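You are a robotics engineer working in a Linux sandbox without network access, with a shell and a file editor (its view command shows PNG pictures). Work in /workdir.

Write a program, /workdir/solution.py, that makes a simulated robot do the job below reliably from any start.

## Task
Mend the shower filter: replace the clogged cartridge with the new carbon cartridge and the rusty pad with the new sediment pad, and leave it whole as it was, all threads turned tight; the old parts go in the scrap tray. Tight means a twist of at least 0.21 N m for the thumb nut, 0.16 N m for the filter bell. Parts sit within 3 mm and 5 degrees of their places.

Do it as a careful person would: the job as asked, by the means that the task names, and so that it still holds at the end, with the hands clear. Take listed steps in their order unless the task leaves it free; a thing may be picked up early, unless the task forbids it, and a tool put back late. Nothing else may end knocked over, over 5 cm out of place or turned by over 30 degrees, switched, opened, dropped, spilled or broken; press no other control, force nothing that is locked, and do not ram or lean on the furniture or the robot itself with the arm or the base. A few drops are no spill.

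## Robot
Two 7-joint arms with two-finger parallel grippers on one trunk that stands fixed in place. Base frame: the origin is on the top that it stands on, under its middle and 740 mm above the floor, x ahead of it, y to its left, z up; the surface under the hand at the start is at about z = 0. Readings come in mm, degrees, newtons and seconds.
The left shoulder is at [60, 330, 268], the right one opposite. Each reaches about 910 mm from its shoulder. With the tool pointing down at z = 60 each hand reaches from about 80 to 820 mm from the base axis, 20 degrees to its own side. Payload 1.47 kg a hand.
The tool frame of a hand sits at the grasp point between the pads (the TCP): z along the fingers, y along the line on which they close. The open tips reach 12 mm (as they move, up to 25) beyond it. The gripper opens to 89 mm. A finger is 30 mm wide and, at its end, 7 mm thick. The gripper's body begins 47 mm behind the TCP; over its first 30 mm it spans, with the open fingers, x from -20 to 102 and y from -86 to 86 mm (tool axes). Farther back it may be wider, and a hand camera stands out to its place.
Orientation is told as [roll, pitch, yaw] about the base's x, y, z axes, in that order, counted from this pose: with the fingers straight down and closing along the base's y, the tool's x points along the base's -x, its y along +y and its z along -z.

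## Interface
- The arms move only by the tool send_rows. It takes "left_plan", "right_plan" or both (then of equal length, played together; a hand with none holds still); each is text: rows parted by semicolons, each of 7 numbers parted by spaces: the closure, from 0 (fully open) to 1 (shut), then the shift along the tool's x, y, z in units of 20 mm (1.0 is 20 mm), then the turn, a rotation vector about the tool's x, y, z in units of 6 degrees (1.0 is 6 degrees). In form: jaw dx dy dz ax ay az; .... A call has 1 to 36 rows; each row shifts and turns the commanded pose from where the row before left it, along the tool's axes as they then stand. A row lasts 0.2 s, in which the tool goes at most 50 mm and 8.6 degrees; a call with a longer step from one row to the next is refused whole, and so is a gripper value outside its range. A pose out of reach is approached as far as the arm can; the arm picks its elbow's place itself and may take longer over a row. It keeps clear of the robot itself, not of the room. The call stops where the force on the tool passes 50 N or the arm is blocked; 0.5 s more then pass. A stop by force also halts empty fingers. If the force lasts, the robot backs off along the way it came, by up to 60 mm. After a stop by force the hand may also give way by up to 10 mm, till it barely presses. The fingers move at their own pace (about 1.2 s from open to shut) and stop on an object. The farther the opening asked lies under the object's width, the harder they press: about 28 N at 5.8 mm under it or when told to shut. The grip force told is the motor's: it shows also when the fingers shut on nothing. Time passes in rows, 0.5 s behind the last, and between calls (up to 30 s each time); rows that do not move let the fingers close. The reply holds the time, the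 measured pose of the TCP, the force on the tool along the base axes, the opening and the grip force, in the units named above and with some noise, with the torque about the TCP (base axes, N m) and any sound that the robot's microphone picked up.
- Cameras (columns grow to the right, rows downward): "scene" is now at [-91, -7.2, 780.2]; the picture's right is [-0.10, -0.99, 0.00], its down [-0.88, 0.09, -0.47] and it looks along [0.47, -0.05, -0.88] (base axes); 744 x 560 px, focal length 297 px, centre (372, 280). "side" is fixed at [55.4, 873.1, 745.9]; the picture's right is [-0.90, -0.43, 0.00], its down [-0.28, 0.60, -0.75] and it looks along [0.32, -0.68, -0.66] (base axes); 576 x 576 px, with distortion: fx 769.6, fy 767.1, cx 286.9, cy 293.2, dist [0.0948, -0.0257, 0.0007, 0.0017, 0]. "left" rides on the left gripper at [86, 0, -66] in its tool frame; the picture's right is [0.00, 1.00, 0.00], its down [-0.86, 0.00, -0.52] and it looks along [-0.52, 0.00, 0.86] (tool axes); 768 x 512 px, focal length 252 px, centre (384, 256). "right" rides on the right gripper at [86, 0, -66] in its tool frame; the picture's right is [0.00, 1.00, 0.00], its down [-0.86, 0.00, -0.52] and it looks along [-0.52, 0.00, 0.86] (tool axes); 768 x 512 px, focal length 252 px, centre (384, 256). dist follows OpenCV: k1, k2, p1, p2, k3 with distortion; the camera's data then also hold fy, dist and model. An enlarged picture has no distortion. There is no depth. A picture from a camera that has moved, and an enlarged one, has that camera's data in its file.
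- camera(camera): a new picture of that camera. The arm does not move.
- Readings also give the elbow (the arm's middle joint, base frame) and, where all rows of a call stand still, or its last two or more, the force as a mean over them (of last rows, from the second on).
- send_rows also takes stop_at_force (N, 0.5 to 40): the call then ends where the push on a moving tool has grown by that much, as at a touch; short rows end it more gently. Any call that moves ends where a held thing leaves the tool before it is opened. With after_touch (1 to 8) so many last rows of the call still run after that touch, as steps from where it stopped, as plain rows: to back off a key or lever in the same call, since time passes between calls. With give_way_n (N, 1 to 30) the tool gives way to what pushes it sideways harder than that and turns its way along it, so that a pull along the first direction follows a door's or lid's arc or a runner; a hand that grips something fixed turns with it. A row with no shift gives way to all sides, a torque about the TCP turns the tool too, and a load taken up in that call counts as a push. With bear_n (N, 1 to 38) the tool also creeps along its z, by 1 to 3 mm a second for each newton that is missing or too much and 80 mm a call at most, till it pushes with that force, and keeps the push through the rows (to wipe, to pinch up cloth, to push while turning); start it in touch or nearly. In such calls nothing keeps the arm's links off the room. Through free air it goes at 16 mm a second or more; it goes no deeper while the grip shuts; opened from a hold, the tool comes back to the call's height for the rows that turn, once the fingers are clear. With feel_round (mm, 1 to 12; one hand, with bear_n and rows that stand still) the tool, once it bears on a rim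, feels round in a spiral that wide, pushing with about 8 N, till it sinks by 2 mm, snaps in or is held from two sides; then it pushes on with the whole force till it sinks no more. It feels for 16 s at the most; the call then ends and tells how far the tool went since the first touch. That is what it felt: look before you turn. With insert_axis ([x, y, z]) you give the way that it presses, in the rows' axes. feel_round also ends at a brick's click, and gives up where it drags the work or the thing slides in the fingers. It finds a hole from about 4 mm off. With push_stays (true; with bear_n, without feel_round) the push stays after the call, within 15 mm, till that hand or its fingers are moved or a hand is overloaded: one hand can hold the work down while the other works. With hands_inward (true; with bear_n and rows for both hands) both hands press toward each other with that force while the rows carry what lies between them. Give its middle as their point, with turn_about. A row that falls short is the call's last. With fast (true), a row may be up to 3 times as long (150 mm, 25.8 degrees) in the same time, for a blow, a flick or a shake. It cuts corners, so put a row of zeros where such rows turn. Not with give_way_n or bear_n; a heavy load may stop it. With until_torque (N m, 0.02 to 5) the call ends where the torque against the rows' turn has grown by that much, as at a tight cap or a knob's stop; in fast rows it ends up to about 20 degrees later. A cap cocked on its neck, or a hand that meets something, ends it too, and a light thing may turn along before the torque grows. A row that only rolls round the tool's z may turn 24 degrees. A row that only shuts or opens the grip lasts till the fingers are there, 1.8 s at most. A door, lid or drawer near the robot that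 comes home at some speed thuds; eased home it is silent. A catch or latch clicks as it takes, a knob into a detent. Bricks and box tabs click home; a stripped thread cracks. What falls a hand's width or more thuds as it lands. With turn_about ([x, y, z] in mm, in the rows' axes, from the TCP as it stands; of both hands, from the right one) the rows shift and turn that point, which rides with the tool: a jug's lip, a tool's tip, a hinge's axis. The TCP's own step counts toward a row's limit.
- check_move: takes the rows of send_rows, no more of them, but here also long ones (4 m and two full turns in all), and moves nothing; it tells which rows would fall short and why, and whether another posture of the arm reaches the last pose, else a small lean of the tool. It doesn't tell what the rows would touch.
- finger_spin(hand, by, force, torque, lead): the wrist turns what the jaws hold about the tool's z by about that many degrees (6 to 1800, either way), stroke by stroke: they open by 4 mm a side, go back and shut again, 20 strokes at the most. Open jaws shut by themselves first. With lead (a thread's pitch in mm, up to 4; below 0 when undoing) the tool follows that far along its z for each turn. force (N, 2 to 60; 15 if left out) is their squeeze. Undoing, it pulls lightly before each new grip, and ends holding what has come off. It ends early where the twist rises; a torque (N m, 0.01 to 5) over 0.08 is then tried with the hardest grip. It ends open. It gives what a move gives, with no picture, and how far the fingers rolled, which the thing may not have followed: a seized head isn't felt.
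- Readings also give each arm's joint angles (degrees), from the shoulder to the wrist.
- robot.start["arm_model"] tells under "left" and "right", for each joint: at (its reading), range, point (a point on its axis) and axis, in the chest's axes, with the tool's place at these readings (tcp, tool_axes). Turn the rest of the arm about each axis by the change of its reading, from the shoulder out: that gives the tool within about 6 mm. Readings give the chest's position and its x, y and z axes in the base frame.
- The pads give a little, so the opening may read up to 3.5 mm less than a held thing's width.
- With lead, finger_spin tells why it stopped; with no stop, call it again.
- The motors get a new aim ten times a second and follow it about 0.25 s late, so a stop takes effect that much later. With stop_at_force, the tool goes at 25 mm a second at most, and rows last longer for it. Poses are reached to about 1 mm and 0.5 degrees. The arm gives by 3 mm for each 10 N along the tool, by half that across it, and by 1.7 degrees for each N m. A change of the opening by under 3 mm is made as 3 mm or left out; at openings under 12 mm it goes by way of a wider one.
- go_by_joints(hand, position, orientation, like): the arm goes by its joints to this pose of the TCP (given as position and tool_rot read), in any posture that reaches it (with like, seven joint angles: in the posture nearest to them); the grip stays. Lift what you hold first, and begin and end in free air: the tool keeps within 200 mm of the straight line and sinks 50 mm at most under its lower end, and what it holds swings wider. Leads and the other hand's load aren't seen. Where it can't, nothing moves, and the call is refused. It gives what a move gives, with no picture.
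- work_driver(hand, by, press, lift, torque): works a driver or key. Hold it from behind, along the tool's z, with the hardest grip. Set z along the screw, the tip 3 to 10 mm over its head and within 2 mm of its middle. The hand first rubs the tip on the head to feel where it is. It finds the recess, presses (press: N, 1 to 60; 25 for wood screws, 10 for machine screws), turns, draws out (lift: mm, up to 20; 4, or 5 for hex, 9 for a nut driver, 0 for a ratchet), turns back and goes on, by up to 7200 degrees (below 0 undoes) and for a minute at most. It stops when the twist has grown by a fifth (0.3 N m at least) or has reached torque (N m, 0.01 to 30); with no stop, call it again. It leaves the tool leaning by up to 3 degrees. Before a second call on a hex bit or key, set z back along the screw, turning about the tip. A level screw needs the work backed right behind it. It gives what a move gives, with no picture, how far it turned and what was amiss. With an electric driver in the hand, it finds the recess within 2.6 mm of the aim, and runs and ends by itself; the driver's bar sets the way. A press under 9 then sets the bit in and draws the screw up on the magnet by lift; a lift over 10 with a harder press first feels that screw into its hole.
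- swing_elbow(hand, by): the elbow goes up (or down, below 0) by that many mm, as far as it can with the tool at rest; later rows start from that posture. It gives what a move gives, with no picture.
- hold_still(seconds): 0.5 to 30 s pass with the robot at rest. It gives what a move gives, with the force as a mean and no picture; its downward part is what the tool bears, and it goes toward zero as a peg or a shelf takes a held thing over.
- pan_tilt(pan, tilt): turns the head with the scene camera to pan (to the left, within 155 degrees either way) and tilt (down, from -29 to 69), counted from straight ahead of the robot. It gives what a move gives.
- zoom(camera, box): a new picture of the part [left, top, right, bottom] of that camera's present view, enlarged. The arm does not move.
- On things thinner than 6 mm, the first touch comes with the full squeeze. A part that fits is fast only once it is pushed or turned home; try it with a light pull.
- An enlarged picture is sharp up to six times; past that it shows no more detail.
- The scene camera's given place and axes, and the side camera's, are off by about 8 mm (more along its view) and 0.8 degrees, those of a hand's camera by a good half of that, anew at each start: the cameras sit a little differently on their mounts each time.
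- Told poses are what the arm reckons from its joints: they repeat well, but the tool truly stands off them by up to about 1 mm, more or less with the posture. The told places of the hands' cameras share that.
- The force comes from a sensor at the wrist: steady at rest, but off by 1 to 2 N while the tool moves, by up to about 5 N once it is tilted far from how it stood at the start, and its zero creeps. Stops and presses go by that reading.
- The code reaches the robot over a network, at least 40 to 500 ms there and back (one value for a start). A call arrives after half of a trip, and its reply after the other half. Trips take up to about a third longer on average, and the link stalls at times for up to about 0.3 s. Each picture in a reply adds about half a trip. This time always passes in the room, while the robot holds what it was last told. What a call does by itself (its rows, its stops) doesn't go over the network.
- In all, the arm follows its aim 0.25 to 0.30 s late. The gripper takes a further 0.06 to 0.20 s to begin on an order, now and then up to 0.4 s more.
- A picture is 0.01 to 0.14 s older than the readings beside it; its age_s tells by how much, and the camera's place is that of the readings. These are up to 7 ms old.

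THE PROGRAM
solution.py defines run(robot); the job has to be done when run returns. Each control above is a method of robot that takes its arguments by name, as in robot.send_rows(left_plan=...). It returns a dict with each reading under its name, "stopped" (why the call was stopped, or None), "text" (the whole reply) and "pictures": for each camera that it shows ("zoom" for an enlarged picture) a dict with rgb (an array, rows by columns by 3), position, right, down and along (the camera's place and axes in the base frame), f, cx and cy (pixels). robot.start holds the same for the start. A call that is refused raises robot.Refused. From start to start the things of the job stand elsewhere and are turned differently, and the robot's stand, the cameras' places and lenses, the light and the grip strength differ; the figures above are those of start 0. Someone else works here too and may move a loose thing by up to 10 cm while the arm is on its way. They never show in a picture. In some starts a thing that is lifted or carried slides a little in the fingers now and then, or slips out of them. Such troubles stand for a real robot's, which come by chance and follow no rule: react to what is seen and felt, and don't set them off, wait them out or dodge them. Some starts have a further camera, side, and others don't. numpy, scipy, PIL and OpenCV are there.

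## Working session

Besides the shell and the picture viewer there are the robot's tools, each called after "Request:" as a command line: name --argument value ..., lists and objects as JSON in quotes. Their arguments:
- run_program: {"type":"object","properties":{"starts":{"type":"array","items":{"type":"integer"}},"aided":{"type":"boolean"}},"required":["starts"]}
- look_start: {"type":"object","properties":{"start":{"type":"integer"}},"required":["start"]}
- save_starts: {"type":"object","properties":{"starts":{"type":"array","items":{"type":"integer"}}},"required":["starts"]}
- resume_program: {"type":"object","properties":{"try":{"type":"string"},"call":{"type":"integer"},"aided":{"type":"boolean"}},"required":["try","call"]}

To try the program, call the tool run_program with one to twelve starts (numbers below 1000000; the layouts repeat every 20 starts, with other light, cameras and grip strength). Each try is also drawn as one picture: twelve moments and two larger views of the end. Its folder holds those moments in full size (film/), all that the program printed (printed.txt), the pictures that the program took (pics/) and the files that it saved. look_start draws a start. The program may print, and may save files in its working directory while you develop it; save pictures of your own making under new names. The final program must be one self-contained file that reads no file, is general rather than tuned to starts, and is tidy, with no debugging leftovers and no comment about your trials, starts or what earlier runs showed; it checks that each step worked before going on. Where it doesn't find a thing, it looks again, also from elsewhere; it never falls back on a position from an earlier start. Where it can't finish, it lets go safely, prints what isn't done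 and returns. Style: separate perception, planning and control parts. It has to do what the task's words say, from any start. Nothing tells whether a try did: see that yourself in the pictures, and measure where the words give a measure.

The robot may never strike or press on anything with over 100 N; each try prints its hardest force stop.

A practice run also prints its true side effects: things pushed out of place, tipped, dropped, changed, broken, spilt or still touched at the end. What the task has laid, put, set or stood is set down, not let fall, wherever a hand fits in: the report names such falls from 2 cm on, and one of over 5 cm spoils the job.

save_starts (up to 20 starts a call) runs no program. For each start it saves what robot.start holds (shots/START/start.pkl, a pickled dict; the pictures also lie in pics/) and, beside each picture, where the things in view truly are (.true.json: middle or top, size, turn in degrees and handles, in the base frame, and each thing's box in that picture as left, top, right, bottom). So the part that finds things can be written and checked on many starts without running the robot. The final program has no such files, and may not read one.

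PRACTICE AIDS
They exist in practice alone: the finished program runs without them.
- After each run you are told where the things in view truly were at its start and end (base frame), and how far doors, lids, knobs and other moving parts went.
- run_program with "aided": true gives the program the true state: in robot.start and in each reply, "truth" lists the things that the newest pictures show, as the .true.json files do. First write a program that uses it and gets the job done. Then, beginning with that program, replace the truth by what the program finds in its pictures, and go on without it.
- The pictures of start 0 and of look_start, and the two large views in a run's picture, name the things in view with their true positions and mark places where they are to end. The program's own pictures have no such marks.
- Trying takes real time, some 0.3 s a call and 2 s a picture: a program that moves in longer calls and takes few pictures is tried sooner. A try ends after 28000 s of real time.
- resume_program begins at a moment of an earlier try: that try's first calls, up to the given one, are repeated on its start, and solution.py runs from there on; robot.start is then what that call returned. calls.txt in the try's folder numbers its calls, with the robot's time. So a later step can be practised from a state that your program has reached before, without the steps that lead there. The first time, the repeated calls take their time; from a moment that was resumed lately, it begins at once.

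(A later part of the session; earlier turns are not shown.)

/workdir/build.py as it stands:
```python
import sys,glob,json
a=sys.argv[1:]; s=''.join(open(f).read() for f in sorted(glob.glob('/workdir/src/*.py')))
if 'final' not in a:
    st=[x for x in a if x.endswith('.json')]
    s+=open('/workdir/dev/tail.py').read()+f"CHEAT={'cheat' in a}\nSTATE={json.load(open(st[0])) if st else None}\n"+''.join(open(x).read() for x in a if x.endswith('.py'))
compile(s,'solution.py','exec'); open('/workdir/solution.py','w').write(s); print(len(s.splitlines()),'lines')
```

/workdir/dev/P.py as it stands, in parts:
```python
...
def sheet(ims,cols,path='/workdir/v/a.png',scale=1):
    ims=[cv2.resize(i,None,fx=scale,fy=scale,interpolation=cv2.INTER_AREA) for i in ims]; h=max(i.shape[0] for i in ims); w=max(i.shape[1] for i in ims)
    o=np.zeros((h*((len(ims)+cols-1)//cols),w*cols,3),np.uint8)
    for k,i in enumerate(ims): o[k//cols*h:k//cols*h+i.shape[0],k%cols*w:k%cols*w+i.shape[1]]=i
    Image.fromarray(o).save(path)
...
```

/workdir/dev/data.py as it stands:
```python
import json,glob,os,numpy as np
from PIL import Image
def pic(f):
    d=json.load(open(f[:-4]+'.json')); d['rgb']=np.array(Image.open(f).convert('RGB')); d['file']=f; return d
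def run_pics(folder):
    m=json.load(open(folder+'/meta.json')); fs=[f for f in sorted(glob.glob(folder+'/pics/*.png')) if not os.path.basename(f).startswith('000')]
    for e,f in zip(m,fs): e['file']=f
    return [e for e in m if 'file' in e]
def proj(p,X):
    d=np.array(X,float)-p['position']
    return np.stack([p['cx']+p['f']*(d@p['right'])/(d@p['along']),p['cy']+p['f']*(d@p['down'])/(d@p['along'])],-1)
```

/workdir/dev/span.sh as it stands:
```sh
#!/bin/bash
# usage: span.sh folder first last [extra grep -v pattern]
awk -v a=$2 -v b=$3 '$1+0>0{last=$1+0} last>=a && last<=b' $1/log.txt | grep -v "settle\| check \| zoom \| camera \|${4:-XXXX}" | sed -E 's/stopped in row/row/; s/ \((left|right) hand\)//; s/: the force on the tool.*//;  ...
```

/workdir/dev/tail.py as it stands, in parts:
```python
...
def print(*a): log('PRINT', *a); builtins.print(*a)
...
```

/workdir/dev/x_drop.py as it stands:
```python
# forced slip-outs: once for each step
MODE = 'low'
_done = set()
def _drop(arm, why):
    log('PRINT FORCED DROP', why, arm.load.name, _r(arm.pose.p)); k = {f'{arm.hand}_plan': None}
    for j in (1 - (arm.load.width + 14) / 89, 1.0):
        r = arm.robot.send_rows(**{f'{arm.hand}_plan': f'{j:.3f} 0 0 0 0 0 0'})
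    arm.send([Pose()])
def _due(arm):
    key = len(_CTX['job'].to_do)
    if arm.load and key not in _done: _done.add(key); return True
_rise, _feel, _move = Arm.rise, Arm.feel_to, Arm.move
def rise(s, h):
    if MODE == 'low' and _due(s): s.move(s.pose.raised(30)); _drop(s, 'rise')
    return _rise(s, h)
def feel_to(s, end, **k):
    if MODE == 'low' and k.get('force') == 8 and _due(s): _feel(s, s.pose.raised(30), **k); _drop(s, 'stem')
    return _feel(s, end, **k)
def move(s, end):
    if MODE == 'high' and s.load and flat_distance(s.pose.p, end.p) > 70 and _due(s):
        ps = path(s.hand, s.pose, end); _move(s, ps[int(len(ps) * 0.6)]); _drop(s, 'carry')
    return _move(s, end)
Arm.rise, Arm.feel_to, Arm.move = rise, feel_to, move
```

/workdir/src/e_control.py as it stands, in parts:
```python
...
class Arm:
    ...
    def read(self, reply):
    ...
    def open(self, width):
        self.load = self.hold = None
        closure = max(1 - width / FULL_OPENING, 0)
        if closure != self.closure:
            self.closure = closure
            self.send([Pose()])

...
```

```bash
cd /workdir && ls runs/017_start118/pics | sed -n '1,3p;60,64p' ; sed -i 's/fs=\[f for f in sorted(glob.glob(folder+.\/pics\/\*.png.))/fs=[f for f in sorted(glob.glob(folder+"\/pics\/*.png"),key=lambda f:int(os.path.basename(f).split("_")[0]))/' dev/data.py && grep -n sorted dev/data.py | cut -c1-200; python build.py
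```

```text
000_left.json
000_left.png
000_right.json
1021_zoom.png
1022_zoom.json
1022_zoom.png
1029_left.json
1029_left.png
6:    m=json.load(open(folder+'/meta.json')); fs=[f for f in sorted(glob.glob(folder+"/pics/*.png"),key=lambda f:int(os.path.basename(f).split("_")[0])) if not os.path.basename(f).startswith('000')]
1621 lines
```

Request:
run_program --starts '[122,123,124,125,126,127,128,129,130,131,132,133]' --aided true

```text
start 122: the program ran to its end; ended at 621 s after 427 calls; force stops 0; side effects: none; picture: runs/018_start122/film.png
truly, at the start (base frame, mm): filter head middle [171.0, -7.0, 64.0], turned -84.0 degrees; new carbon cartridge middle [188.0, 243.0, 26.0], turned -21.0 degrees; mineral ring middle [171.0, -7.0, 96.0], turned -84.0 degrees; new sediment pad middle [283.0, 197.0, 14.0], turned 128.0 degrees; thumb nut middle [171.0, -7.0, 123.0], turned -84.0 degrees; filter bell middle [171.0, -7.0, 102.0], turned -84.0 degrees; clogged cartridge middle [171.0, -7.0, 67.0], turned -84.0 degrees; rusty pad middle [171.0, -7.0, 110.0], turned -84.0 degrees; scrap top [232.0, -168.0, 4.0], turned -90.0 degrees; shower filter leaflet middle [455.0, 247.0, 133.0], turned -90.0 degrees; yellow t-shirt middle [420.0, -96.0, 28.0], its own corners (two of the hem, then the upper outer ends) [[357.0, -78.0, 2.0], [386.0, -165.0, 2.0], [416.0, -192.0, 1.0], [376.0, -14.0, 1.0]], the middle of its top edge [520.0, -117.0, 2.0], 20% lying open; spares board middle [245.0, 209.0, 4.0], turned -94.0 degrees; scrap tray middle [232.0, -168.0, 15.0], turned -90.0 degrees; folded blue t-shirt middle [417.0, -425.0, 31.0], turned -89.0 degrees; folded blue t-shirt middle [427.0, -420.0, 10.0], turned -91.0 degrees
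truly, at the end (base frame, mm): filter head middle [171.0, -8.0, 64.0], turned -81.0 degrees; new carbon cartridge middle [172.0, -8.0, 67.0], turned -60.0 degrees; mineral ring middle [172.0, -8.0, 96.0], turned -122.0 degrees; new sediment pad middle [171.0, -8.0, 110.0], turned 88.0 degrees; thumb nut middle [70.0, -110.0, 7.0], turned 42.0 degrees; filter bell middle [70.0, 169.0, 66.0], turned 56.0 degrees; clogged cartridge middle [232.0, -133.0, 25.0], turned -60.0 degrees; rusty pad middle [233.0, -203.0, 10.0], turned -102.0 degrees; scrap top [232.0, -168.0, 4.0], turned -90.0 degrees; scrap tray middle [232.0, -168.0, 15.0], turned -90.0 degrees; yellow t-shirt middle [420.0, -96.0, 28.0], its own corners (two of the hem, then the upper outer ends) [[357.0, -78.0, 2.0], [386.0, -165.0, 2.0], [416.0, -192.0, 1.0], [376.0, -14.0, 1.0]], the middle of its top edge [520.0, -117.0, 2.0], 20% lying open; spares board middle [245.0, 209.0, 4.0], turned -94.0 degrees
Trouble: the left arm cannot reach a place on the filter.
Trouble: the arm fell short.
Trouble: the arm fell short.
Trouble: the arm fell short.
Trouble: the arm fell short.
Trouble: the arm fell short.
Trouble: the arm fell short.
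Giving up: the arm fell short.
Not done: the thumb nut is to go on the filter.
Not done: the filter bell is to go on the filter.

start 123: the program ran to its end; ended at 967 s after 569 calls; force stops 0; side effects: none; picture: runs/018_start123/film.png
truly, at the start (base frame, mm): filter head middle [214.0, 71.0, 64.0], turned -71.0 degrees; new carbon cartridge middle [230.0, 350.0, 26.0], turned -110.0 degrees; mineral ring middle [214.0, 71.0, 96.0], turned -71.0 degrees; new sediment pad middle [311.0, 276.0, 14.0], turned -57.0 degrees; thumb nut middle [214.0, 71.0, 123.0], turned -71.0 degrees; filter bell middle [214.0, 71.0, 102.0], turned -71.0 degrees; clogged cartridge middle [214.0, 71.0, 67.0], turned -71.0 degrees; rusty pad middle [214.0, 71.0, 110.0], turned -71.0 degrees; scrap top [285.0, -95.0, 4.0], turned -90.0 degrees; shower filter leaflet middle [467.0, 351.0, 133.0], turned -91.0 degrees; yellow t-shirt middle [470.0, 4.0, 28.0], its own corners (two of the hem, then the upper outer ends) [[407.0, 22.0, 2.0], [436.0, -65.0, 2.0], [466.0, -92.0, 1.0], [426.0, 86.0, 1.0]], the middle of its top edge [570.0, -17.0, 2.0], 20% lying open; spares board middle [290.0, 291.0, 4.0], turned -92.0 degrees; iron heat dial middle [820.0, -25.0, 218.0], turned to 0.0 degrees (shut 0.0, open 270.0); scrap tray middle [285.0, -95.0, 15.0], turned -90.0 degrees; iron middle [820.0, -40.0, 215.0], turned 90.0 degrees; folded blue t-shirt middle [467.0, -325.0, 31.0], turned -89.0 degrees
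truly, at the end (base frame, mm): filter head middle [216.0, 72.0, 64.0], turned -74.0 degrees; new carbon cartridge middle [215.0, 72.0, 67.0], turned -177.0 degrees; mineral ring middle [215.0, 73.0, 96.0], turned -98.0 degrees; new sediment pad middle [215.0, 72.0, 110.0], turned -83.0 degrees; thumb nut middle [216.0, 72.0, 123.0], turned -168.0 degrees; filter bell middle [216.0, 72.0, 102.0], turned -157.0 degrees; clogged cartridge middle [285.0, -61.0, 25.0], turned -87.0 degrees; rusty pad middle [285.0, -130.0, 10.0], turned -129.0 degrees; scrap top [285.0, -95.0, 4.0], turned -90.0 degrees; scrap tray middle [285.0, -95.0, 15.0], turned -90.0 degrees; yellow t-shirt middle [470.0, 4.0, 28.0], its own corners (two of the hem, then the upper outer ends) [[407.0, 22.0, 2.0], [436.0, -65.0, 2.0], [466.0, -92.0, 1.0], [426.0, 86.0, 1.0]], the middle of its top edge [570.0, -17.0, 2.0], 20% lying open
truly, parts that move: iron heat dial turns from 0 (shut) to 270 (open) degrees: 0 at the start, 0 to 0 on the way, 0 at the end
The filter is mended and the old parts are in the scrap tray.

start 124: the program ran to its end; ended at 1070 s after 741 calls; force stops 0; side effects: none; picture: runs/018_start124/film.png
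truly, at the start (base frame, mm): filter head middle [145.0, -22.0, 64.0], turned -72.0 degrees; new carbon cartridge middle [250.0, 227.0, 26.0], turned -108.0 degrees; mineral ring middle [145.0, -22.0, 96.0], turned -72.0 degrees; new sediment pad middle [174.0, 147.0, 14.0], turned -97.0 degrees; thumb nut middle [145.0, -22.0, 123.0], turned -72.0 degrees; filter bell middle [145.0, -22.0, 102.0], turned -72.0 degrees; clogged cartridge middle [145.0, -22.0, 67.0], turned -72.0 degrees; rusty pad middle [145.0, -22.0, 110.0], turned -72.0 degrees; scrap top [201.0, -207.0, 4.0], turned -92.0 degrees; folded blue t-shirt middle [367.0, -425.0, 31.0], turned -89.0 degrees; folded blue t-shirt middle [377.0, -420.0, 10.0], turned -91.0 degrees; iron heat dial middle [720.0, -125.0, 218.0], turned to 0.0 degrees (shut 0.0, open 270.0); iron middle [720.0, -140.0, 215.0], turned 90.0 degrees; yellow t-shirt middle [370.0, -96.0, 28.0], its own corners (two of the hem, then the upper outer ends) [[307.0, -78.0, 2.0], [336.0, -165.0, 2.0], [366.0, -192.0, 1.0], [326.0, -14.0, 1.0]], the middle of its top edge [470.0, -117.0, 2.0], 20% lying open; scrap tray middle [201.0, -207.0, 15.0], turned -92.0 degrees; creased napkin middle [719.0, -547.0, 140.0], its own corners [[875.0, -707.0, 140.0], [869.0, -404.0, 141.0], [581.0, -399.0, 141.0], [587.0, -701.0, 140.0]], 100% lying open
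truly, at the end (base frame, mm): filter head middle [146.0, -22.0, 64.0], turned -86.0 degrees; new carbon cartridge middle [147.0, -22.0, 67.0], turned -162.0 degrees; mineral ring middle [147.0, -23.0, 96.0], turned -83.0 degrees; new sediment pad middle [146.0, -23.0, 110.0], turned -130.0 degrees; thumb nut middle [146.0, -22.0, 123.0], turned 139.0 degrees; filter bell middle [146.0, -22.0, 102.0], turned -164.0 degrees; clogged cartridge middle [220.0, -227.0, 25.0], turned -152.0 degrees; rusty pad middle [202.0, -172.0, 10.0], turned -92.0 degrees; scrap top [201.0, -207.0, 4.0], turned -92.0 degrees; yellow t-shirt middle [370.0, -96.0, 28.0], its own corners (two of the hem, then the upper outer ends) [[307.0, -78.0, 2.0], [336.0, -165.0, 2.0], [366.0, -192.0, 1.0], [326.0, -14.0, 1.0]], the middle of its top edge [470.0, -117.0, 2.0], 20% lying open; spares board middle [194.0, 185.0, 4.0], turned -86.0 degrees; scrap tray middle [201.0, -207.0, 15.0], turned -92.0 degrees
truly, parts that move: iron heat dial turns from 0 (shut) to 270 (open) degrees: 0 at the start, 0 to 0 on the way, 0 at the end
Trouble: the left arm cannot reach the thumb nut.
Trouble: the mineral ring is not where it was expected.
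Trouble: the right arm cannot reach the mineral ring.
The filter is mended and the old parts are in the scrap tray.

start 125: the program ran to its end; ended at 995 s after 550 calls; force stops 0; side effects: none; picture: runs/018_start125/film.png
truly, at the start (base frame, mm): filter head middle [251.0, 65.0, 64.0], turned -115.0 degrees; new carbon cartridge middle [232.0, 337.0, 26.0], turned -101.0 degrees; mineral ring middle [251.0, 65.0, 96.0], turned -115.0 degrees; new sediment pad middle [238.0, 215.0, 14.0], turned 119.0 degrees; thumb nut middle [251.0, 65.0, 123.0], turned -115.0 degrees; filter bell middle [251.0, 65.0, 102.0], turned -115.0 degrees; clogged cartridge middle [251.0, 65.0, 67.0], turned -115.0 degrees; rusty pad middle [251.0, 65.0, 110.0], turned -115.0 degrees; scrap top [282.0, -156.0, 4.0], turned -86.0 degrees; yellow t-shirt middle [470.0, -46.0, 28.0], its own corners (two of the hem, then the upper outer ends) [[407.0, -28.0, 2.0], [436.0, -115.0, 2.0], [466.0, -142.0, 1.0], [426.0, 36.0, 1.0]], the middle of its top edge [570.0, -67.0, 2.0], 20% lying open; scrap tray middle [282.0, -156.0, 15.0], turned -86.0 degrees; shower filter leaflet middle [515.0, 310.0, 133.0], turned -92.0 degrees; spares board middle [284.0, 260.0, 4.0], turned -97.0 degrees; folded blue t-shirt middle [467.0, -375.0, 31.0], turned -89.0 degrees; folded blue t-shirt middle [477.0, -371.0, 10.0], turned -91.0 degrees; iron heat dial middle [820.0, -75.0, 218.0], turned to 0.0 degrees (shut 0.0, open 270.0)
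truly, at the end (base frame, mm): filter head middle [250.0, 65.0, 64.0], turned -127.0 degrees; new carbon cartridge middle [251.0, 65.0, 67.0], turned 180.0 degrees; mineral ring middle [250.0, 64.0, 96.0], turned -128.0 degrees; new sediment pad middle [250.0, 65.0, 110.0], turned 82.0 degrees; thumb nut middle [250.0, 65.0, 123.0], turned 131.0 degrees; filter bell middle [250.0, 65.0, 102.0], turned -84.0 degrees; clogged cartridge middle [281.0, -122.0, 25.0], turned -133.0 degrees; rusty pad middle [283.0, -191.0, 10.0], turned -167.0 degrees; scrap top [282.0, -156.0, 4.0], turned -86.0 degrees; scrap tray middle [282.0, -156.0, 15.0], turned -86.0 degrees
truly, parts that move: iron heat dial turns from 0 (shut) to 270 (open) degrees: 0 at the start, 0 to 0 on the way, 0 at the end; pink mailer front wall turns from 90 (shut) to 0 (open) degrees: 0 at the start, 0 to 0 on the way, 0 at the end; pink mailer left front ear turns from 90 (shut) to 0 (open) degrees: -0 at the start, -0 to -0 on the way, -0 at the end
The filter is mended and the old parts are in the scrap tray.

start 126: the program ran to its end; ended at 477 s after 410 calls; force stops 0; side effects: sf bell is still touched; picture: runs/018_start126/film.png
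truly, at the start (base frame, mm): filter head middle [227.0, 20.0, 64.0], turned -76.0 degrees; new carbon cartridge middle [285.0, 270.0, 29.0], turned -166.0 degrees; mineral ring middle [227.0, 20.0, 96.0], turned -76.0 degrees; new sediment pad middle [315.0, 184.0, 14.0], turned 147.0 degrees; thumb nut middle [227.0, 20.0, 123.0], turned -76.0 degrees; filter bell middle [227.0, 20.0, 102.0], turned -76.0 degrees; clogged cartridge middle [227.0, 20.0, 67.0], turned -76.0 degrees; rusty pad middle [227.0, 20.0, 110.0], turned -76.0 degrees; scrap top [280.0, -193.0, 4.0], turned -74.0 degrees; scrap tray middle [280.0, -193.0, 15.0], turned -74.0 degrees; yellow t-shirt middle [470.0, -96.0, 28.0], its own corners (two of the hem, then the upper outer ends) [[407.0, -78.0, 2.0], [436.0, -165.0, 2.0], [466.0, -192.0, 1.0], [426.0, -14.0, 1.0]], the middle of its top edge [570.0, -117.0, 2.0], 20% lying open; shower filter leaflet middle [484.0, 327.0, 133.0], turned -94.0 degrees; spares board middle [295.0, 192.0, 4.0], turned -86.0 degrees; folded blue t-shirt middle [467.0, -425.0, 31.0], turned -89.0 degrees; folded blue t-shirt middle [477.0, -421.0, 10.0], turned -91.0 degrees
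truly, at the end (base frame, mm): filter head middle [227.0, 20.0, 64.0], turned -76.0 degrees; new carbon cartridge middle [285.0, 270.0, 29.0], turned -166.0 degrees; mineral ring middle [227.0, 20.0, 96.0], turned -76.0 degrees; new sediment pad middle [315.0, 184.0, 14.0], turned 147.0 degrees; thumb nut middle [227.0, 20.0, 123.0], turned -76.0 degrees; filter bell middle [126.0, 230.0, 73.0], turned 178.0 degrees; clogged cartridge middle [227.0, 20.0, 67.0], turned -76.0 degrees; rusty pad middle [227.0, 20.0, 110.0], turned -76.0 degrees; scrap top [280.0, -193.0, 4.0], turned -74.0 degrees; shower filter leaflet middle [484.0, 327.0, 133.0], turned -94.0 degrees; spares board middle [295.0, 192.0, 4.0], turned -86.0 degrees
Trouble: the filter bell left the fingers.
Trouble: the filter bell is not in sight.
Trouble: the filter bell is not in sight.
Trouble: the filter bell is not in sight.
Trouble: the filter bell is not in sight.
Trouble: the filter bell is not in sight.
Trouble: the filter bell is not in sight.
Giving up: the filter bell is not in sight.
Not done: the filter bell is to go aside.
Not done: the thumb nut is to go aside.
Not done: the rusty pad is to go in the scrap tray.
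Not done: the mineral ring is to go aside.
Not done: the clogged cartridge is to go in the scrap tray.
Not done: the new carbon cartridge is to go on the filter.
Not done: the mineral ring is to go on the filter.
Not done: the new sediment pad is to go on the filter.
Not done: the thumb nut is to go on the filter.
Not done: the filter bell is to go on the filter.

start 127: the program ran to its end; ended at 1061 s after 835 calls; force stops 0; side effects: none; picture: runs/018_start127/film.png
truly, at the start (base frame, mm): filter head middle [107.0, -114.0, 64.0], turned -107.0 degrees; new carbon cartridge middle [136.0, 194.0, 26.0], turned 69.0 degrees; mineral ring middle [107.0, -114.0, 96.0], turned -107.0 degrees; new sediment pad middle [154.0, 110.0, 14.0], turned -123.0 degrees; thumb nut middle [107.0, -114.0, 123.0], turned -107.0 degrees; filter bell middle [107.0, -114.0, 102.0], turned -107.0 degrees; clogged cartridge middle [107.0, -114.0, 67.0], turned -107.0 degrees; rusty pad middle [107.0, -114.0, 110.0], turned -107.0 degrees; scrap top [187.0, -307.0, 4.0], turned -95.0 degrees; iron heat dial middle [720.0, -225.0, 218.0], turned to 0.0 degrees (shut 0.0, open 270.0); iron middle [720.0, -240.0, 215.0], turned 90.0 degrees; ironing board middle [720.0, -550.0, -301.0], turned 90.0 degrees; creased napkin middle [718.0, -648.0, 140.0], its own corners [[874.0, -808.0, 140.0], [868.0, -505.0, 141.0], [581.0, -499.0, 141.0], [587.0, -802.0, 140.0]], 100% lying open; yellow t-shirt middle [370.0, -196.0, 28.0], its own corners (two of the hem, then the upper outer ends) [[307.0, -178.0, 2.0], [336.0, -265.0, 2.0], [366.0, -292.0, 1.0], [326.0, -114.0, 1.0]], the middle of its top edge [470.0, -217.0, 2.0], 20% lying open; folded blue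 t-shirt middle [367.0, -525.0, 31.0], turned -89.0 degrees; folded blue t-shirt middle [377.0, -521.0, 10.0], turned -91.0 degrees
truly, at the end (base frame, mm): filter head middle [107.0, -113.0, 64.0], turned -111.0 degrees; new carbon cartridge middle [107.0, -113.0, 67.0], turned 44.0 degrees; mineral ring middle [107.0, -114.0, 96.0], turned -114.0 degrees; new sediment pad middle [107.0, -114.0, 110.0], turned -146.0 degrees; thumb nut middle [107.0, -113.0, 123.0], turned 134.0 degrees; filter bell middle [107.0, -113.0, 102.0], turned -176.0 degrees; clogged cartridge middle [206.0, -329.0, 25.0], turned 92.0 degrees; rusty pad middle [191.0, -265.0, 10.0], turned -110.0 degrees; scrap top [187.0, -307.0, 4.0], turned -95.0 degrees; spares board middle [197.0, 140.0, 4.0], turned -91.0 degrees; folded blue t-shirt middle [367.0, -525.0, 31.0], turned -89.0 degrees; shower filter leaflet middle [393.0, 263.0, 133.0], turned -82.0 degrees; yellow t-shirt middle [370.0, -196.0, 28.0], its own corners (two of the hem, then the upper outer ends) [[307.0, -178.0, 2.0], [336.0, -265.0, 2.0], [366.0, -292.0, 1.0], [326.0, -114.0, 1.0]], the middle of its top edge [470.0, -217.0, 2.0], 20% lying open
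truly, parts that move: iron heat dial turns from 0 (shut) to 270 (open) degrees: 0 at the start, 0 to 0 on the way, 0 at the end; pink mailer right front ear turns from 90 (shut) to 0 (open) degrees: -0 at the start, -0 to -0 on the way, -0 at the end; pink mailer front wall turns from 90 (shut) to 0 (open) degrees: 0 at the start, 0 to 0 on the way, 0 at the end; pink mailer left front ear turns from 90 (shut) to 0 (open) degrees: -0 at the start, -0 to -0 on the way, -0 at the end
Trouble: the left arm cannot reach a place in the scrap tray.
Trouble: the right arm cannot reach its place.
Trouble: the new sediment pad caught on its way down.
The filter is mended and the old parts are in the scrap tray.

start 128: the program ran to its end; ended at 894 s after 556 calls; force stops 0; side effects: none; picture: runs/018_start128/film.png
truly, at the start (base frame, mm): filter head middle [180.0, -46.0, 64.0], turned -126.0 degrees; new carbon cartridge middle [332.0, 227.0, 21.0], turned 13.0 degrees; mineral ring middle [180.0, -46.0, 96.0], turned -126.0 degrees; new sediment pad middle [293.0, 54.0, 14.0], turned 173.0 degrees; thumb nut middle [180.0, -46.0, 123.0], turned -126.0 degrees; filter bell middle [180.0, -46.0, 102.0], turned -126.0 degrees; clogged cartridge middle [180.0, -46.0, 67.0], turned -126.0 degrees; rusty pad middle [180.0, -46.0, 110.0], turned -126.0 degrees; scrap top [297.0, -234.0, 4.0], turned -84.0 degrees; folded blue t-shirt middle [467.0, -475.0, 31.0], turned -89.0 degrees; folded blue t-shirt middle [477.0, -471.0, 10.0], turned -91.0 degrees; spares board middle [267.0, 133.0, 4.0], turned -82.0 degrees; shower filter leaflet middle [514.0, 275.0, 133.0], turned -91.0 degrees; yellow t-shirt middle [470.0, -146.0, 28.0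], its own corners (two of the hem, then the upper outer ends) [[407.0, -128.0, 2.0], [436.0, -215.0, 2.0], [466.0, -242.0, 1.0], [426.0, -64.0, 1.0]], the middle of its top edge [570.0, -167.0, 2.0], 20% lying open; scrap tray middle [297.0, -234.0, 15.0], turned -84.0 degrees; cosmetics board middle [435.0, -415.0, -153.0], turned -90.0 degrees
truly, at the end (base frame, mm): filter head middle [183.0, -44.0, 64.0], turned -128.0 degrees; new carbon cartridge middle [183.0, -45.0, 67.0], turned -31.0 degrees; mineral ring middle [183.0, -45.0, 96.0], turned -118.0 degrees; new sediment pad middle [184.0, -44.0, 110.0], turned 148.0 degrees; thumb nut middle [183.0, -44.0, 123.0], turned 35.0 degrees; filter bell middle [183.0, -44.0, 102.0], turned -86.0 degrees; clogged cartridge middle [292.0, -201.0, 25.0], turned -144.0 degrees; rusty pad middle [300.0, -270.0, 10.0], turned -120.0 degrees; scrap top [297.0, -234.0, 4.0], turned -84.0 degrees; spares board middle [267.0, 133.0, 4.0], turned -82.0 degrees
The filter is mended and the old parts are in the scrap tray.

start 129: the program ran to its end; ended at 613 s after 528 calls; force stops 0; side effects: sf carbon old on the floor; sf carbon old was dropped, not set down; picture: runs/018_start129/film.png
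truly, at the start (base frame, mm): filter head middle [230.0, 128.0, 64.0], turned -101.0 degrees; new carbon cartridge middle [256.0, 328.0, 29.0], turned 29.0 degrees; mineral ring middle [230.0, 128.0, 96.0], turned -101.0 degrees; new sediment pad middle [334.0, 214.0, 13.0], turned 102.0 degrees; thumb nut middle [230.0, 128.0, 123.0], turned -101.0 degrees; filter bell middle [230.0, 128.0, 102.0], turned -101.0 degrees; clogged cartridge middle [230.0, 128.0, 67.0], turned -101.0 degrees; rusty pad middle [230.0, 128.0, 110.0], turned -101.0 degrees; scrap top [288.0, -79.0, 4.0], turned -102.0 degrees; shower filter leaflet middle [497.0, 330.0, 133.0], turned -88.0 degrees; yellow t-shirt middle [470.0, 4.0, 28.0], its own corners (two of the hem, then the upper outer ends) [[407.0, 22.0, 2.0], [436.0, -65.0, 2.0], [466.0, -92.0, 1.0], [426.0, 86.0, 1.0]], the middle of its top edge [570.0, -17.0, 2.0], 20% lying open; iron heat dial middle [820.0, -25.0, 218.0], turned to 0.0 degrees (shut 0.0, open 270.0); scrap tray middle [288.0, -79.0, 15.0], turned -102.0 degrees; iron middle [820.0, -40.0, 215.0], turned 90.0 degrees; spares board middle [290.0, 295.0, 4.0], turned -90.0 degrees
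truly, at the end (base frame, mm): 
truly, parts that move: iron heat dial turns from 0 (shut) to 270 (open) degrees: 0 at the start, 0 to 0 on the way, 0 at the end
Trouble: the clogged cartridge cannot be made out in the fingers.
Trouble: the clogged cartridge cannot be made out in the fingers.
Trouble: the clogged cartridge left the fingers.
Trouble: the clogged cartridge is not in sight.
Trouble: the clogged cartridge is not in sight.
Trouble: the clogged cartridge is not in sight.
Trouble: the clogged cartridge is not in sight.
Giving up: the clogged cartridge is not in sight.
Not done: the clogged cartridge is to go in the scrap tray.
Not done: the new carbon cartridge is to go on the filter.
Not done: the mineral ring is to go on the filter.
Not done: the new sediment pad is to go on the filter.
Not done: the thumb nut is to go on the filter.
Not done: the filter bell is to go on the filter.

start 130: the program ran to its end; ended at 857 s after 573 calls; force stops 0; side effects: none; picture: runs/018_start130/film.png
truly, at the start (base frame, mm): filter head middle [165.0, -15.0, 64.0], turned -65.0 degrees; new carbon cartridge middle [252.0, 279.0, 29.0], turned -113.0 degrees; mineral ring middle [165.0, -15.0, 96.0], turned -65.0 degrees; new sediment pad middle [299.0, 184.0, 13.0], turned 112.0 degrees; thumb nut middle [165.0, -15.0, 123.0], turned -65.0 degrees; filter bell middle [165.0, -15.0, 102.0], turned -65.0 degrees; clogged cartridge middle [165.0, -15.0, 67.0], turned -65.0 degrees; rusty pad middle [165.0, -15.0, 110.0], turned -65.0 degrees; scrap top [239.0, -189.0, 4.0], turned -86.0 degrees; yellow t-shirt middle [420.0, -96.0, 28.0], its own corners (two of the hem, then the upper outer ends) [[357.0, -78.0, 2.0], [386.0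, -165.0, 2.0], [416.0, -192.0, 1.0], [376.0, -14.0, 1.0]], the middle of its top edge [520.0, -117.0, 2.0], 20% lying open; scrap tray middle [239.0, -189.0, 15.0], turned -86.0 degrees; spares board middle [248.0, 196.0, 4.0], turned -86.0 degrees; folded blue t-shirt middle [417.0, -425.0, 31.0], turned -89.0 degrees; shower filter leaflet middle [446.0, 330.0, 133.0], turned -89.0 degrees; folded blue t-shirt middle [427.0, -420.0, 10.0], turned -91.0 degrees
truly, at the end (base frame, mm): filter head middle [166.0, -14.0, 64.0], turned -70.0 degrees; new carbon cartridge middle [166.0, -15.0, 67.0], turned -179.0 degrees; mineral ring middle [166.0, -15.0, 96.0], turned -75.0 degrees; new sediment pad middle [166.0, -15.0, 110.0], turned 152.0 degrees; thumb nut middle [166.0, -14.0, 123.0], turned -8.0 degrees; filter bell middle [166.0, -14.0, 102.0], turned -168.0 degrees; clogged cartridge middle [236.0, -155.0, 25.0], turned -49.0 degrees; rusty pad middle [241.0, -224.0, 10.0], turned -60.0 degrees; scrap top [239.0, -189.0, 4.0], turned -86.0 degrees; yellow t-shirt middle [420.0, -96.0, 28.0], its own corners (two of the hem, then the upper outer ends) [[357.0, -78.0, 2.0], [386.0, -165.0, 2.0], [416.0, -192.0, 1.0], [376.0, -14.0, 1.0]], the middle of its top edge [520.0, -117.0, 2.0], 20% lying open; scrap tray middle [239.0, -189.0, 15.0], turned -86.0 degrees; spares board middle [248.0, 196.0, 4.0], turned -86.0 degrees
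truly, parts that move: pink mailer right front ear turns from 90 (shut) to 0 (open) degrees: -0 at the start, -0 to -0 on the way, -0 at the end; pink mailer front wall turns from 90 (shut) to 0 (open) degrees: 0 at the start, 0 to 0 on the way, 0 at the end; pink mailer left front ear turns from 90 (shut) to 0 (open) degrees: -0 at the start, -0 to -0 on the way, -0 at the end
Trouble: the clogged cartridge left the fingers.
The filter is mended and the old parts are in the scrap tray.

start 131: the program ran to its end; ended at 942 s after 586 calls; force stops 0; side effects: none; picture: runs/018_start131/film.png
truly, at the start (base frame, mm): filter head middle [179.0, 179.0, 64.0], turned -116.0 degrees; new carbon cartridge middle [240.0, 452.0, 29.0], turned 90.0 degrees; mineral ring middle [179.0, 179.0, 96.0], turned -116.0 degrees; new sediment pad middle [321.0, 321.0, 11.0], turned 162.0 degrees; thumb nut middle [179.0, 179.0, 123.0], turned -116.0 degrees; filter bell middle [179.0, 179.0, 102.0], turned -116.0 degrees; clogged cartridge middle [179.0, 179.0, 67.0], turned -116.0 degrees; rusty pad middle [179.0, 179.0, 110.0], turned -116.0 degrees; scrap top [296.0, 8.0, 4.0], turned -89.0 degrees; shower filter leaflet middle [501.0, 540.0, 133.0], turned -90.0 degrees; yellow t-shirt middle [470.0, 104.0, 28.0], its own corners (two of the hem, then the upper outer ends) [[407.0, 122.0, 2.0], [436.0, 35.0, 2.0], [466.0, 8.0, 1.0], [426.0, 186.0, 1.0]], the middle of its top edge [570.0, 83.0, 2.0], 20% lying open; spares board middle [263.0, 391.0, 4.0], turned -89.0 degrees; scrap tray middle [296.0, 8.0, 15.0], turned -89.0 degrees; folded blue t-shirt middle [467.0, -225.0, 31.0], turned -89.0 degrees
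truly, at the end (base frame, mm): filter head middle [172.0, 179.0, 64.0], turned -119.0 degrees; new carbon cartridge middle [171.0, 179.0, 67.0], turned 3.0 degrees; mineral ring middle [171.0, 179.0, 96.0], turned -79.0 degrees; new sediment pad middle [171.0, 179.0, 110.0], turned 116.0 degrees; thumb nut middle [172.0, 179.0, 123.0], turned 147.0 degrees; filter bell middle [172.0, 179.0, 102.0], turned 148.0 degrees; clogged cartridge middle [295.0, 42.0, 25.0], turned -157.0 degrees; rusty pad middle [294.0, -28.0, 10.0], turned -156.0 degrees; scrap top [296.0, 8.0, 4.0], turned -89.0 degrees; scrap tray middle [296.0, 8.0, 15.0], turned -89.0 degrees
The filter is mended and the old parts are in the scrap tray.

start 132: the program ran to its end; ended at 910 s after 592 calls; force stops 0; side effects: none; picture: runs/018_start132/film.png
truly, at the start (base frame, mm): filter head middle [161.0, -35.0, 64.0], turned -76.0 degrees; new carbon cartridge middle [167.0, 240.0, 27.0], turned 35.0 degrees; mineral ring middle [161.0, -35.0, 96.0], turned -76.0 degrees; new sediment pad middle [213.0, 104.0, 14.0], turned -130.0 degrees; thumb nut middle [161.0, -35.0, 123.0], turned -76.0 degrees; filter bell middle [161.0, -35.0, 102.0], turned -76.0 degrees; clogged cartridge middle [161.0, -35.0, 67.0], turned -76.0 degrees; rusty pad middle [161.0, -35.0, 110.0], turned -76.0 degrees; scrap top [184.0, -208.0, 4.0], turned -98.0 degrees; iron heat dial middle [720.0, -175.0, 218.0], turned to 0.0 degrees (shut 0.0, open 270.0); iron middle [720.0, -190.0, 215.0], turned 90.0 degrees; ironing board middle [720.0, -500.0, -301.0], turned 90.0 degrees; creased napkin middle [718.0, -598.0, 140.0], its own corners [[874.0, -758.0, 140.0], [868.0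, -455.0, 141.0], [581.0, -449.0, 141.0], [587.0, -752.0, 140.0]], 100% lying open; folded blue t-shirt middle [367.0, -475.0, 31.0], turned -89.0 degrees; folded blue t-shirt middle [377.0, -471.0, 10.0], turned -91.0 degrees; yellow t-shirt middle [370.0, -146.0, 28.0], its own corners (two of the hem, then the upper outer ends) [[307.0, -128.0, 2.0], [336.0, -215.0, 2.0], [366.0, -242.0, 1.0], [326.0, -64.0, 1.0]], the middle of its top edge [470.0, -167.0, 2.0], 20% lying open
truly, at the end (base frame, mm): filter head middle [161.0, -36.0, 64.0], turned -76.0 degrees; new carbon cartridge middle [161.0, -37.0, 67.0], turned -6.0 degrees; mineral ring middle [160.0, -37.0, 96.0], turned -97.0 degrees; new sediment pad middle [161.0, -36.0, 110.0], turned -153.0 degrees; thumb nut middle [161.0, -36.0, 123.0], turned 146.0 degrees; filter bell middle [161.0, -36.0, 102.0], turned -175.0 degrees; clogged cartridge middle [190.0, -175.0, 25.0], turned -73.0 degrees; rusty pad middle [181.0, -245.0, 10.0], turned -113.0 degrees; scrap top [184.0, -208.0, 4.0], turned -98.0 degrees; spares board middle [190.0, 146.0, 4.0], turned -88.0 degrees; yellow t-shirt middle [370.0, -146.0, 28.0], its own corners (two of the hem, then the upper outer ends) [[307.0, -128.0, 2.0], [336.0, -215.0, 2.0], [366.0, -242.0, 1.0], [326.0, -64.0, 1.0]], the middle of its top edge [470.0, -167.0, 2.0], 20% lying open; folded blue t-shirt middle [367.0, -475.0, 31.0], turned -89.0 degrees; scrap tray middle [184.0, -208.0, 15.0], turned -98.0 degrees
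truly, parts that move: iron heat dial turns from 0 (shut) to 270 (open) degrees: 0 at the start, 0 to 0 on the way, 0 at the end; pink mailer right inner wall turns from 90 (shut) to 0 (open) degrees: 0 at the start, 0 to 0 on the way, 0 at the end; pink mailer right outer wall turns from 90 (shut) to 0 (open) degrees: -0 at the start, -0 to -0 on the way, -0 at the end; pink mailer right wall top turns from 90 (shut) to 0 (open) degrees: 0 at the start, 0 to 0 on the way, 0 at the end
The filter is mended and the old parts are in the scrap tray.

start 133: the program ran to its end; ended at 961 s after 588 calls; force stops 0; side effects: none; picture: runs/018_start133/film.png
truly, at the start (base frame, mm): filter head middle [131.0, 68.0, 64.0], turned -86.0 degrees; new carbon cartridge middle [246.0, 341.0, 26.0], turned 136.0 degrees; mineral ring middle [131.0, 68.0, 96.0], turned -86.0 degrees; new sediment pad middle [140.0, 193.0, 13.0], turned -19.0 degrees; filter bell middle [131.0, 68.0, 102.0], turned -86.0 degrees; clogged cartridge middle [131.0, 68.0, 67.0], turned -86.0 degrees; rusty pad middle [131.0, 68.0, 110.0], turned -86.0 degrees; scrap top [189.0, -124.0, 4.0], turned -105.0 degrees; shower filter leaflet middle [410.0, 349.0, 133.0], turned -89.0 degrees; iron heat dial middle [720.0, -75.0, 218.0], turned to 0.0 degrees (shut 0.0, open 270.0); yellow t-shirt middle [370.0, -46.0, 28.0], its own corners (two of the hem, then the upper outer ends) [[307.0, -28.0, 2.0], [336.0, -115.0, 2.0], [366.0, -142.0, 1.0], [326.0, 36.0, 1.0]], the middle of its top edge [470.0, -67.0, 2.0], 20% lying open; iron middle [720.0, -90.0, 215.0], turned 90.0 degrees; spares board middle [190.0, 245.0, 4.0], turned -90.0 degrees; scrap tray middle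 [189.0, -124.0, 15.0], turned -105.0 degrees; folded blue t-shirt middle [367.0, -375.0, 31.0], turned -89.0 degrees
truly, at the end (base frame, mm): filter head middle [130.0, 67.0, 64.0], turned -89.0 degrees; new carbon cartridge middle [129.0, 66.0, 67.0], turned 64.0 degrees; mineral ring middle [129.0, 67.0, 96.0], turned -45.0 degrees; new sediment pad middle [130.0, 67.0, 110.0], turned -83.0 degrees; thumb nut middle [130.0, 67.0, 123.0], turned -87.0 degrees; filter bell middle [130.0, 67.0, 102.0], turned -148.0 degrees; clogged cartridge middle [199.0, -92.0, 25.0], turned -121.0 degrees; rusty pad middle [179.0, -158.0, 10.0], turned -100.0 degrees; scrap top [189.0, -125.0, 4.0], turned -105.0 degrees; yellow t-shirt middle [370.0, -46.0, 28.0], its own corners (two of the hem, then the upper outer ends) [[307.0, -28.0, 2.0], [336.0, -115.0, 2.0], [366.0, -142.0, 1.0], [326.0, 36.0, 1.0]], the middle of its top edge [470.0, -67.0, 2.0], 20% lying open; scrap tray middle [189.0, -125.0, 15.0], turned -105.0 degrees
truly, parts that move: iron heat dial turns from 0 (shut) to 270 (open) degrees: 0 at the start, 0 to 0 on the way, 0 at the end
Trouble: the new sediment pad caught on its way down.
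The filter is mended and the old parts are in the scrap tray.
```

```bash
cd /workdir; for s in 126 129 130; do n=$(grep -B3 -m1 "Trouble" runs/018_start$s/log.txt | grep -oE "^[0-9]+" | tail -1); echo "## $s $n"; dev/span.sh runs/018_start$s $((n-12)) $((n+2)) "unscrew/roll_to\|unscrew/open"; done; grep -h "left the\|leaves\|no longer" runs/018_start1{26,29,30}/log.txt | grep STOP | sed 's/.*STOP//' 
```

```text
## 126 96
86 unscrew/grip l p=[227.9,19.2,181.5] r=[-0.2,-0.1,-19.9] F=[-0.9,-3.3,0.0] Tz=-0.01 j7=-135 w=33.2  
87 unscrew/roll l p=[227.9,21.4,183.4] r=[-0.1,0.1,-109.8] F=[-1.7,0.6,3.6] Tz=0.01 j7=121 w=33.2  
88 unscrew/pulls_free l p=[229.3,20.6,188.5] r=[-0.1,0.0,-110.1] F=[0.0,-0.6,-1.0] Tz=0.0 j7=121 w=33.2  
89 feel_to l p=[228.6,20.6,294.0] r=[-0.1,0.1,-110.1] F=[0.1,-1.1,-0.9] Tz=0.0 j7=120 w=33.2  
91 set_down/carry/travel/move l p=[140.8,189.1,292.4] r=[-0.2,-0.1,140.1] F=[0.2,-0.8,-1.4] Tz=0.0 j7=24 w=33.2  
   PART filter bell ok sup 0.87 foot [139.7,189.9,151.9] err [0.6,0.4,-0.6] Ttilt 0 Tyaw 173.0
96 set_down/lower/feel_to l p=[140.8,189.2,204.9] r=[-0.3,-0.1,139.7] F=[0.0,-0.8,0.2] Tz=0.01 j7=24 w=0.0 STOP row 19: the held thing left the tool; 
PRINT Trouble: the filter bell left the fingers.
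97 recover/get_clear/open l p=[140.9,189.2,204.6] r=[-0.3,-0.1,139.7] F=[0.0,-0.9,0.0] Tz=0.01 j7=24 w=44.3  
98 recover/survey/open l p=[140.9,189.2,204.5] r=[-0.3,-0.1,139.7] F=[0.0,-0.9,0.0] Tz=0.0 j7=24 w=88.7  
## 129 281
272 feel_to l p=[234.3,129.0,89.9] r=[0.1,-0.1,121.3] F=[-0.4,-0.1,-0.3] Tz=0.01 j7=-19 w=66.8  
273 grip l p=[234.2,129.0,90.0] r=[0.1,-0.1,121.3] F=[-0.3,0.0,0.1] Tz=0.01 j7=-19 w=48.3  
274 feel_to l p=[234.7,128.7,197.6] r=[0.1,-0.1,121.3] F=[-0.4,-0.2,-0.8] Tz=-0.01 j7=-19 w=47.6  
276 set_down/carry/travel/move l p=[296.8,-46.5,197.8] r=[0.2,-0.2,80.1] F=[-0.3,-0.1,-0.8] Tz=0.01 j7=-43 w=47.6  
   TRAY ok sup 0.56 p [289.1,-79.7,-0.0] yaw 77.8 err [1.1,-0.7,-0.0] Ttilt 0 Tyaw -102.0
   PART clogged cartridge NONE sup 0.53 foot [297.1,-45.6,153.4] err [-0.2,-9.6,15.2] Ttilt 0 Tyaw -135.0
PRINT Trouble: the clogged cartridge cannot be made out in the fingers.
283 recover/survey/visit/travel/move l p=[218.9,1.0,400.3] r=[0.0,-0.3,-0.2] F=[-0.2,-0.1,-0.9] Tz=0.0 j7=-120 w=47.6  
## 130 261
251 travel/move l p=[79.7,-110.0,177.3] r=[-0.1,0.0,84.9] F=[0.0,0.0,-0.2] Tz=-0.01 j7=-8 w=66.6  
252 travel/move l p=[165.7,-15.5,177.1] r=[0.0,-0.1,104.9] F=[0.3,-0.5,0.0] Tz=-0.02 j7=-4 w=66.6  
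253 travel/feel_to l p=[166.3,-15.0,134.7] r=[0.1,-0.1,104.9] F=[0.1,-0.2,0.3] Tz=-0.01 j7=-4 w=66.6  
   PART clogged cartridge ok sup 0.86 foot [165.4,-15.5,46.0] err [0.4,-0.5,-0.0] Ttilt 0 Tyaw -64.0
258 feel_to l p=[165.5,-15.4,89.6] r=[-0.4,0.0,109.3] F=[0.1,0.0,0.0] Tz=-0.01 j7=2 w=66.6  
260 grip l p=[165.6,-15.5,89.5] r=[0.1,-0.1,109.3] F=[-0.1,-0.1,0.5] Tz=-0.01 j7=1 w=49.0  
261 feel_to l p=[165.1,-15.7,141.6] r=[0.1,0.1,109.3] F=[0.2,0.1,0.1] Tz=-0.02 j7=-0 w=29.9 STOP row 11: the held thing left the tool; the commanded p
PRINT Trouble: the clogged cartridge left the fingers.
262 recover/get_clear/open l p=[165.1,-15.6,141.4] r=[0.1,0.1,109.3] F=[0.2,0.0,0.1] Tz=-0.02 j7=-0 w=43.9  
263 recover/get_clear/feel_to l p=[164.8,-15.5,177.2] r=[0.1,0.1,109.3] F=[0.2,0.0,-0.1] Tz=-0.02 j7=-1 w=43.9  
 stopped in row 19 (left hand): the held thing left the tool; the commanded pose is now the measured one 
 stopped in row 11 (left hand): the held thing left the tool; the commanded pose is now the measured one [('heard', 'thud')]
 stopped in row 11 (left hand): the held thing left the tool; the commanded pose is now the measured one 
```

```bash
cd /workdir && dev/span.sh runs/018_start129 283 345 "TRAY\|BOARD\|new \|FINDHEAD\|bell\|ring\|nut\|rusty" | head -24; python - <<'E'
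exec(open('/workdir/dev/P.py').read())
es=run_pics('runs/018_start129'); L=[e for e in es if 'look_at_load' in e['tag'] and e['load']=='clogged cartridge']
for e in L: print(e['n'],e['p'],e['truth'].get('clogged cartridge'))
ims=[pic(e['file'])['rgb'] for e in L[:2]]
es=run_pics('runs/018_start126'); L=[e for e in es if e['n']>96 and e['tag'].endswith('look')]
for e in L[:1]: print(e['n'],e['p'],e['truth'].get('filter bell'))
ims+=[pic(e['file'])['rgb'] for e in L[:2]]
sheet(ims,2,scale=0.8)
E
```

```text
283 recover/survey/visit/travel/move l p=[218.9,1.0,400.3] r=[0.0,-0.3,-0.2] F=[-0.2,-0.1,-0.9] Tz=0.0 j7=-120 w=47.6  
286 recover/survey/look l p=[220.0,-0.1,400.1] r=[0.0,-0.2,-0.1] F=[0.1,-0.1,-0.7] Tz=0.0 j7=-120 w=47.6  
==== clogged cartridge -> in the scrap tray (call 294)
296 set_down/carry/travel/move l p=[296.4,-44.7,197.2] r=[0.0,-0.3,80.0] F=[-0.3,-0.1,-0.6] Tz=0.0 j7=-43 w=47.6  
   PART clogged cartridge NONE sup 0.52 foot [298.9,-52.2,151.7] err [1.4,-10.3,14.7] Ttilt 0 Tyaw -135.0
PRINT Trouble: the clogged cartridge cannot be made out in the fingers.
303 recover/survey/visit/travel/move l p=[219.6,0.7,399.8] r=[-0.1,-0.1,-0.3] F=[-0.2,-0.3,0.2] Tz=0.01 j7=-121 w=28.0 STOP row 11: the held thing lef
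PRINT Trouble: the clogged cartridge left the fingers.
304 recover/get_clear/open l p=[219.7,0.7,399.8] r=[-0.1,0.0,-0.3] F=[-0.3,-0.5,0.2] Tz=0.01 j7=-121 w=44.4  [('heard', 'thud')]
305 recover/survey/open l p=[219.7,0.7,399.9] r=[-0.1,0.0,-0.3] F=[-0.3,-0.1,0.0] Tz=0.0 j7=-121 w=88.9  [('heard', 'thud')]
308 recover/survey/look l p=[219.7,-0.2,399.7] r=[-0.1,0.0,-0.3] F=[-0.2,0.0,-0.3] Tz=0.0 j7=-121 w=88.9  
   PART clogged cartridge NONE sup 0.12 foot [57.4,241.7,4.0] err [0.2,-641.2,718.8] Ttilt 136 Tyaw 57.0 (old)
   PART clogged cartridge NONE sup 0.16 foot [131.3,345.3,4.2] err [74.0,-529.9,718.6] Ttilt 136 Tyaw 57.0 (old)
   PART clogged cartridge NONE sup 0.11 foot [97.1,225.9,6.7] err [35.9,-658.3,720.8] Ttilt 136 Tyaw 57.0 (old)
   PART clogged cartridge NONE sup 0.42 foot [80.3,133.7,12.4] err [24.4,-752.6,726.4] Ttilt 136 Tyaw 57.0 (old)
   PART clogged cartridge NONE sup 0.69 foot [232.6,126.8,41.9] err [172.6,-756.8,756.3] Ttilt 136 Tyaw 57.0 (old)
   PART clogged cartridge NONE sup 0.43 foot [219.5,105.1,108.0] err [163.4,-768.7,822.0] Ttilt 136 Tyaw 57.0 (old)
325 recover/survey/visit/travel/move l p=[299.4,150.9,380.0] r=[0.1,0.1,83.3] F=[-0.3,-0.2,0.1] Tz=0.0 j7=-65 w=88.9  
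327 recover/survey/look l p=[300.4,150.0,380.1] r=[0.0,0.0,83.1] F=[-0.5,-0.2,-0.1] Tz=0.0 j7=-65 w=88.9  
   PART clogged cartridge NONE sup 0.14 foot [118.9,372.8,5.4] err [58.8,-502.5,719.6] Ttilt 136 Tyaw 57.0 (old)
   PART clogged cartridge NONE sup 0.13 foot [9.4,259.7,7.3] err [-43.7,-622.4,721.8] Ttilt 136 Tyaw 57.0 (old)
   PART clogged cartridge NONE sup 0.11 foot [382.0,172.6,6.7] err [319.4,-706.6,720.9] Ttilt 136 Tyaw 57.0 (old)
   PART clogged cartridge NONE sup 0.15 foot [360.7,263.7,5.0] err [301.9,-621.9,719.1] Ttilt 136 Tyaw 57.0 (old)
   PART clogged cartridge NONE sup 0.72 foot [237.8,124.6,49.6] err [182.0,-755.6,764.6] Ttilt 136 Tyaw 57.0 (old)
281 [296.6, -45.6, 198.2] {'name': 'clogged cartridge', 'centre': [297.0, -43.0, 158.0], 'size': [50.0, 48.0, 42.0], 'yaw': -135.0, 'tilt': 0, 'foot_top_z': [137.0, 179.0], 'n': 281}
301 [296.2, -44.1, 198.2] {'name': 'clogged cartridge', 'centre': [297.0, -42.0, 158.0], 'size': [50.0, 48.0, 42.0], 'yaw': -135.0, 'tilt': 0, 'foot_top_z': [137.0, 179.0], 'n': 301}
105 [220.1, 0.3, 399.9] {'name': 'filter bell', 'centre': [126.0, 230.0, 73.0], 'size': [68.0, 66.0, 131.0], 'yaw': 178.0, 'tilt': 34, 'foot_top_z': [-6.0, 152.0], 'n': 105}
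```

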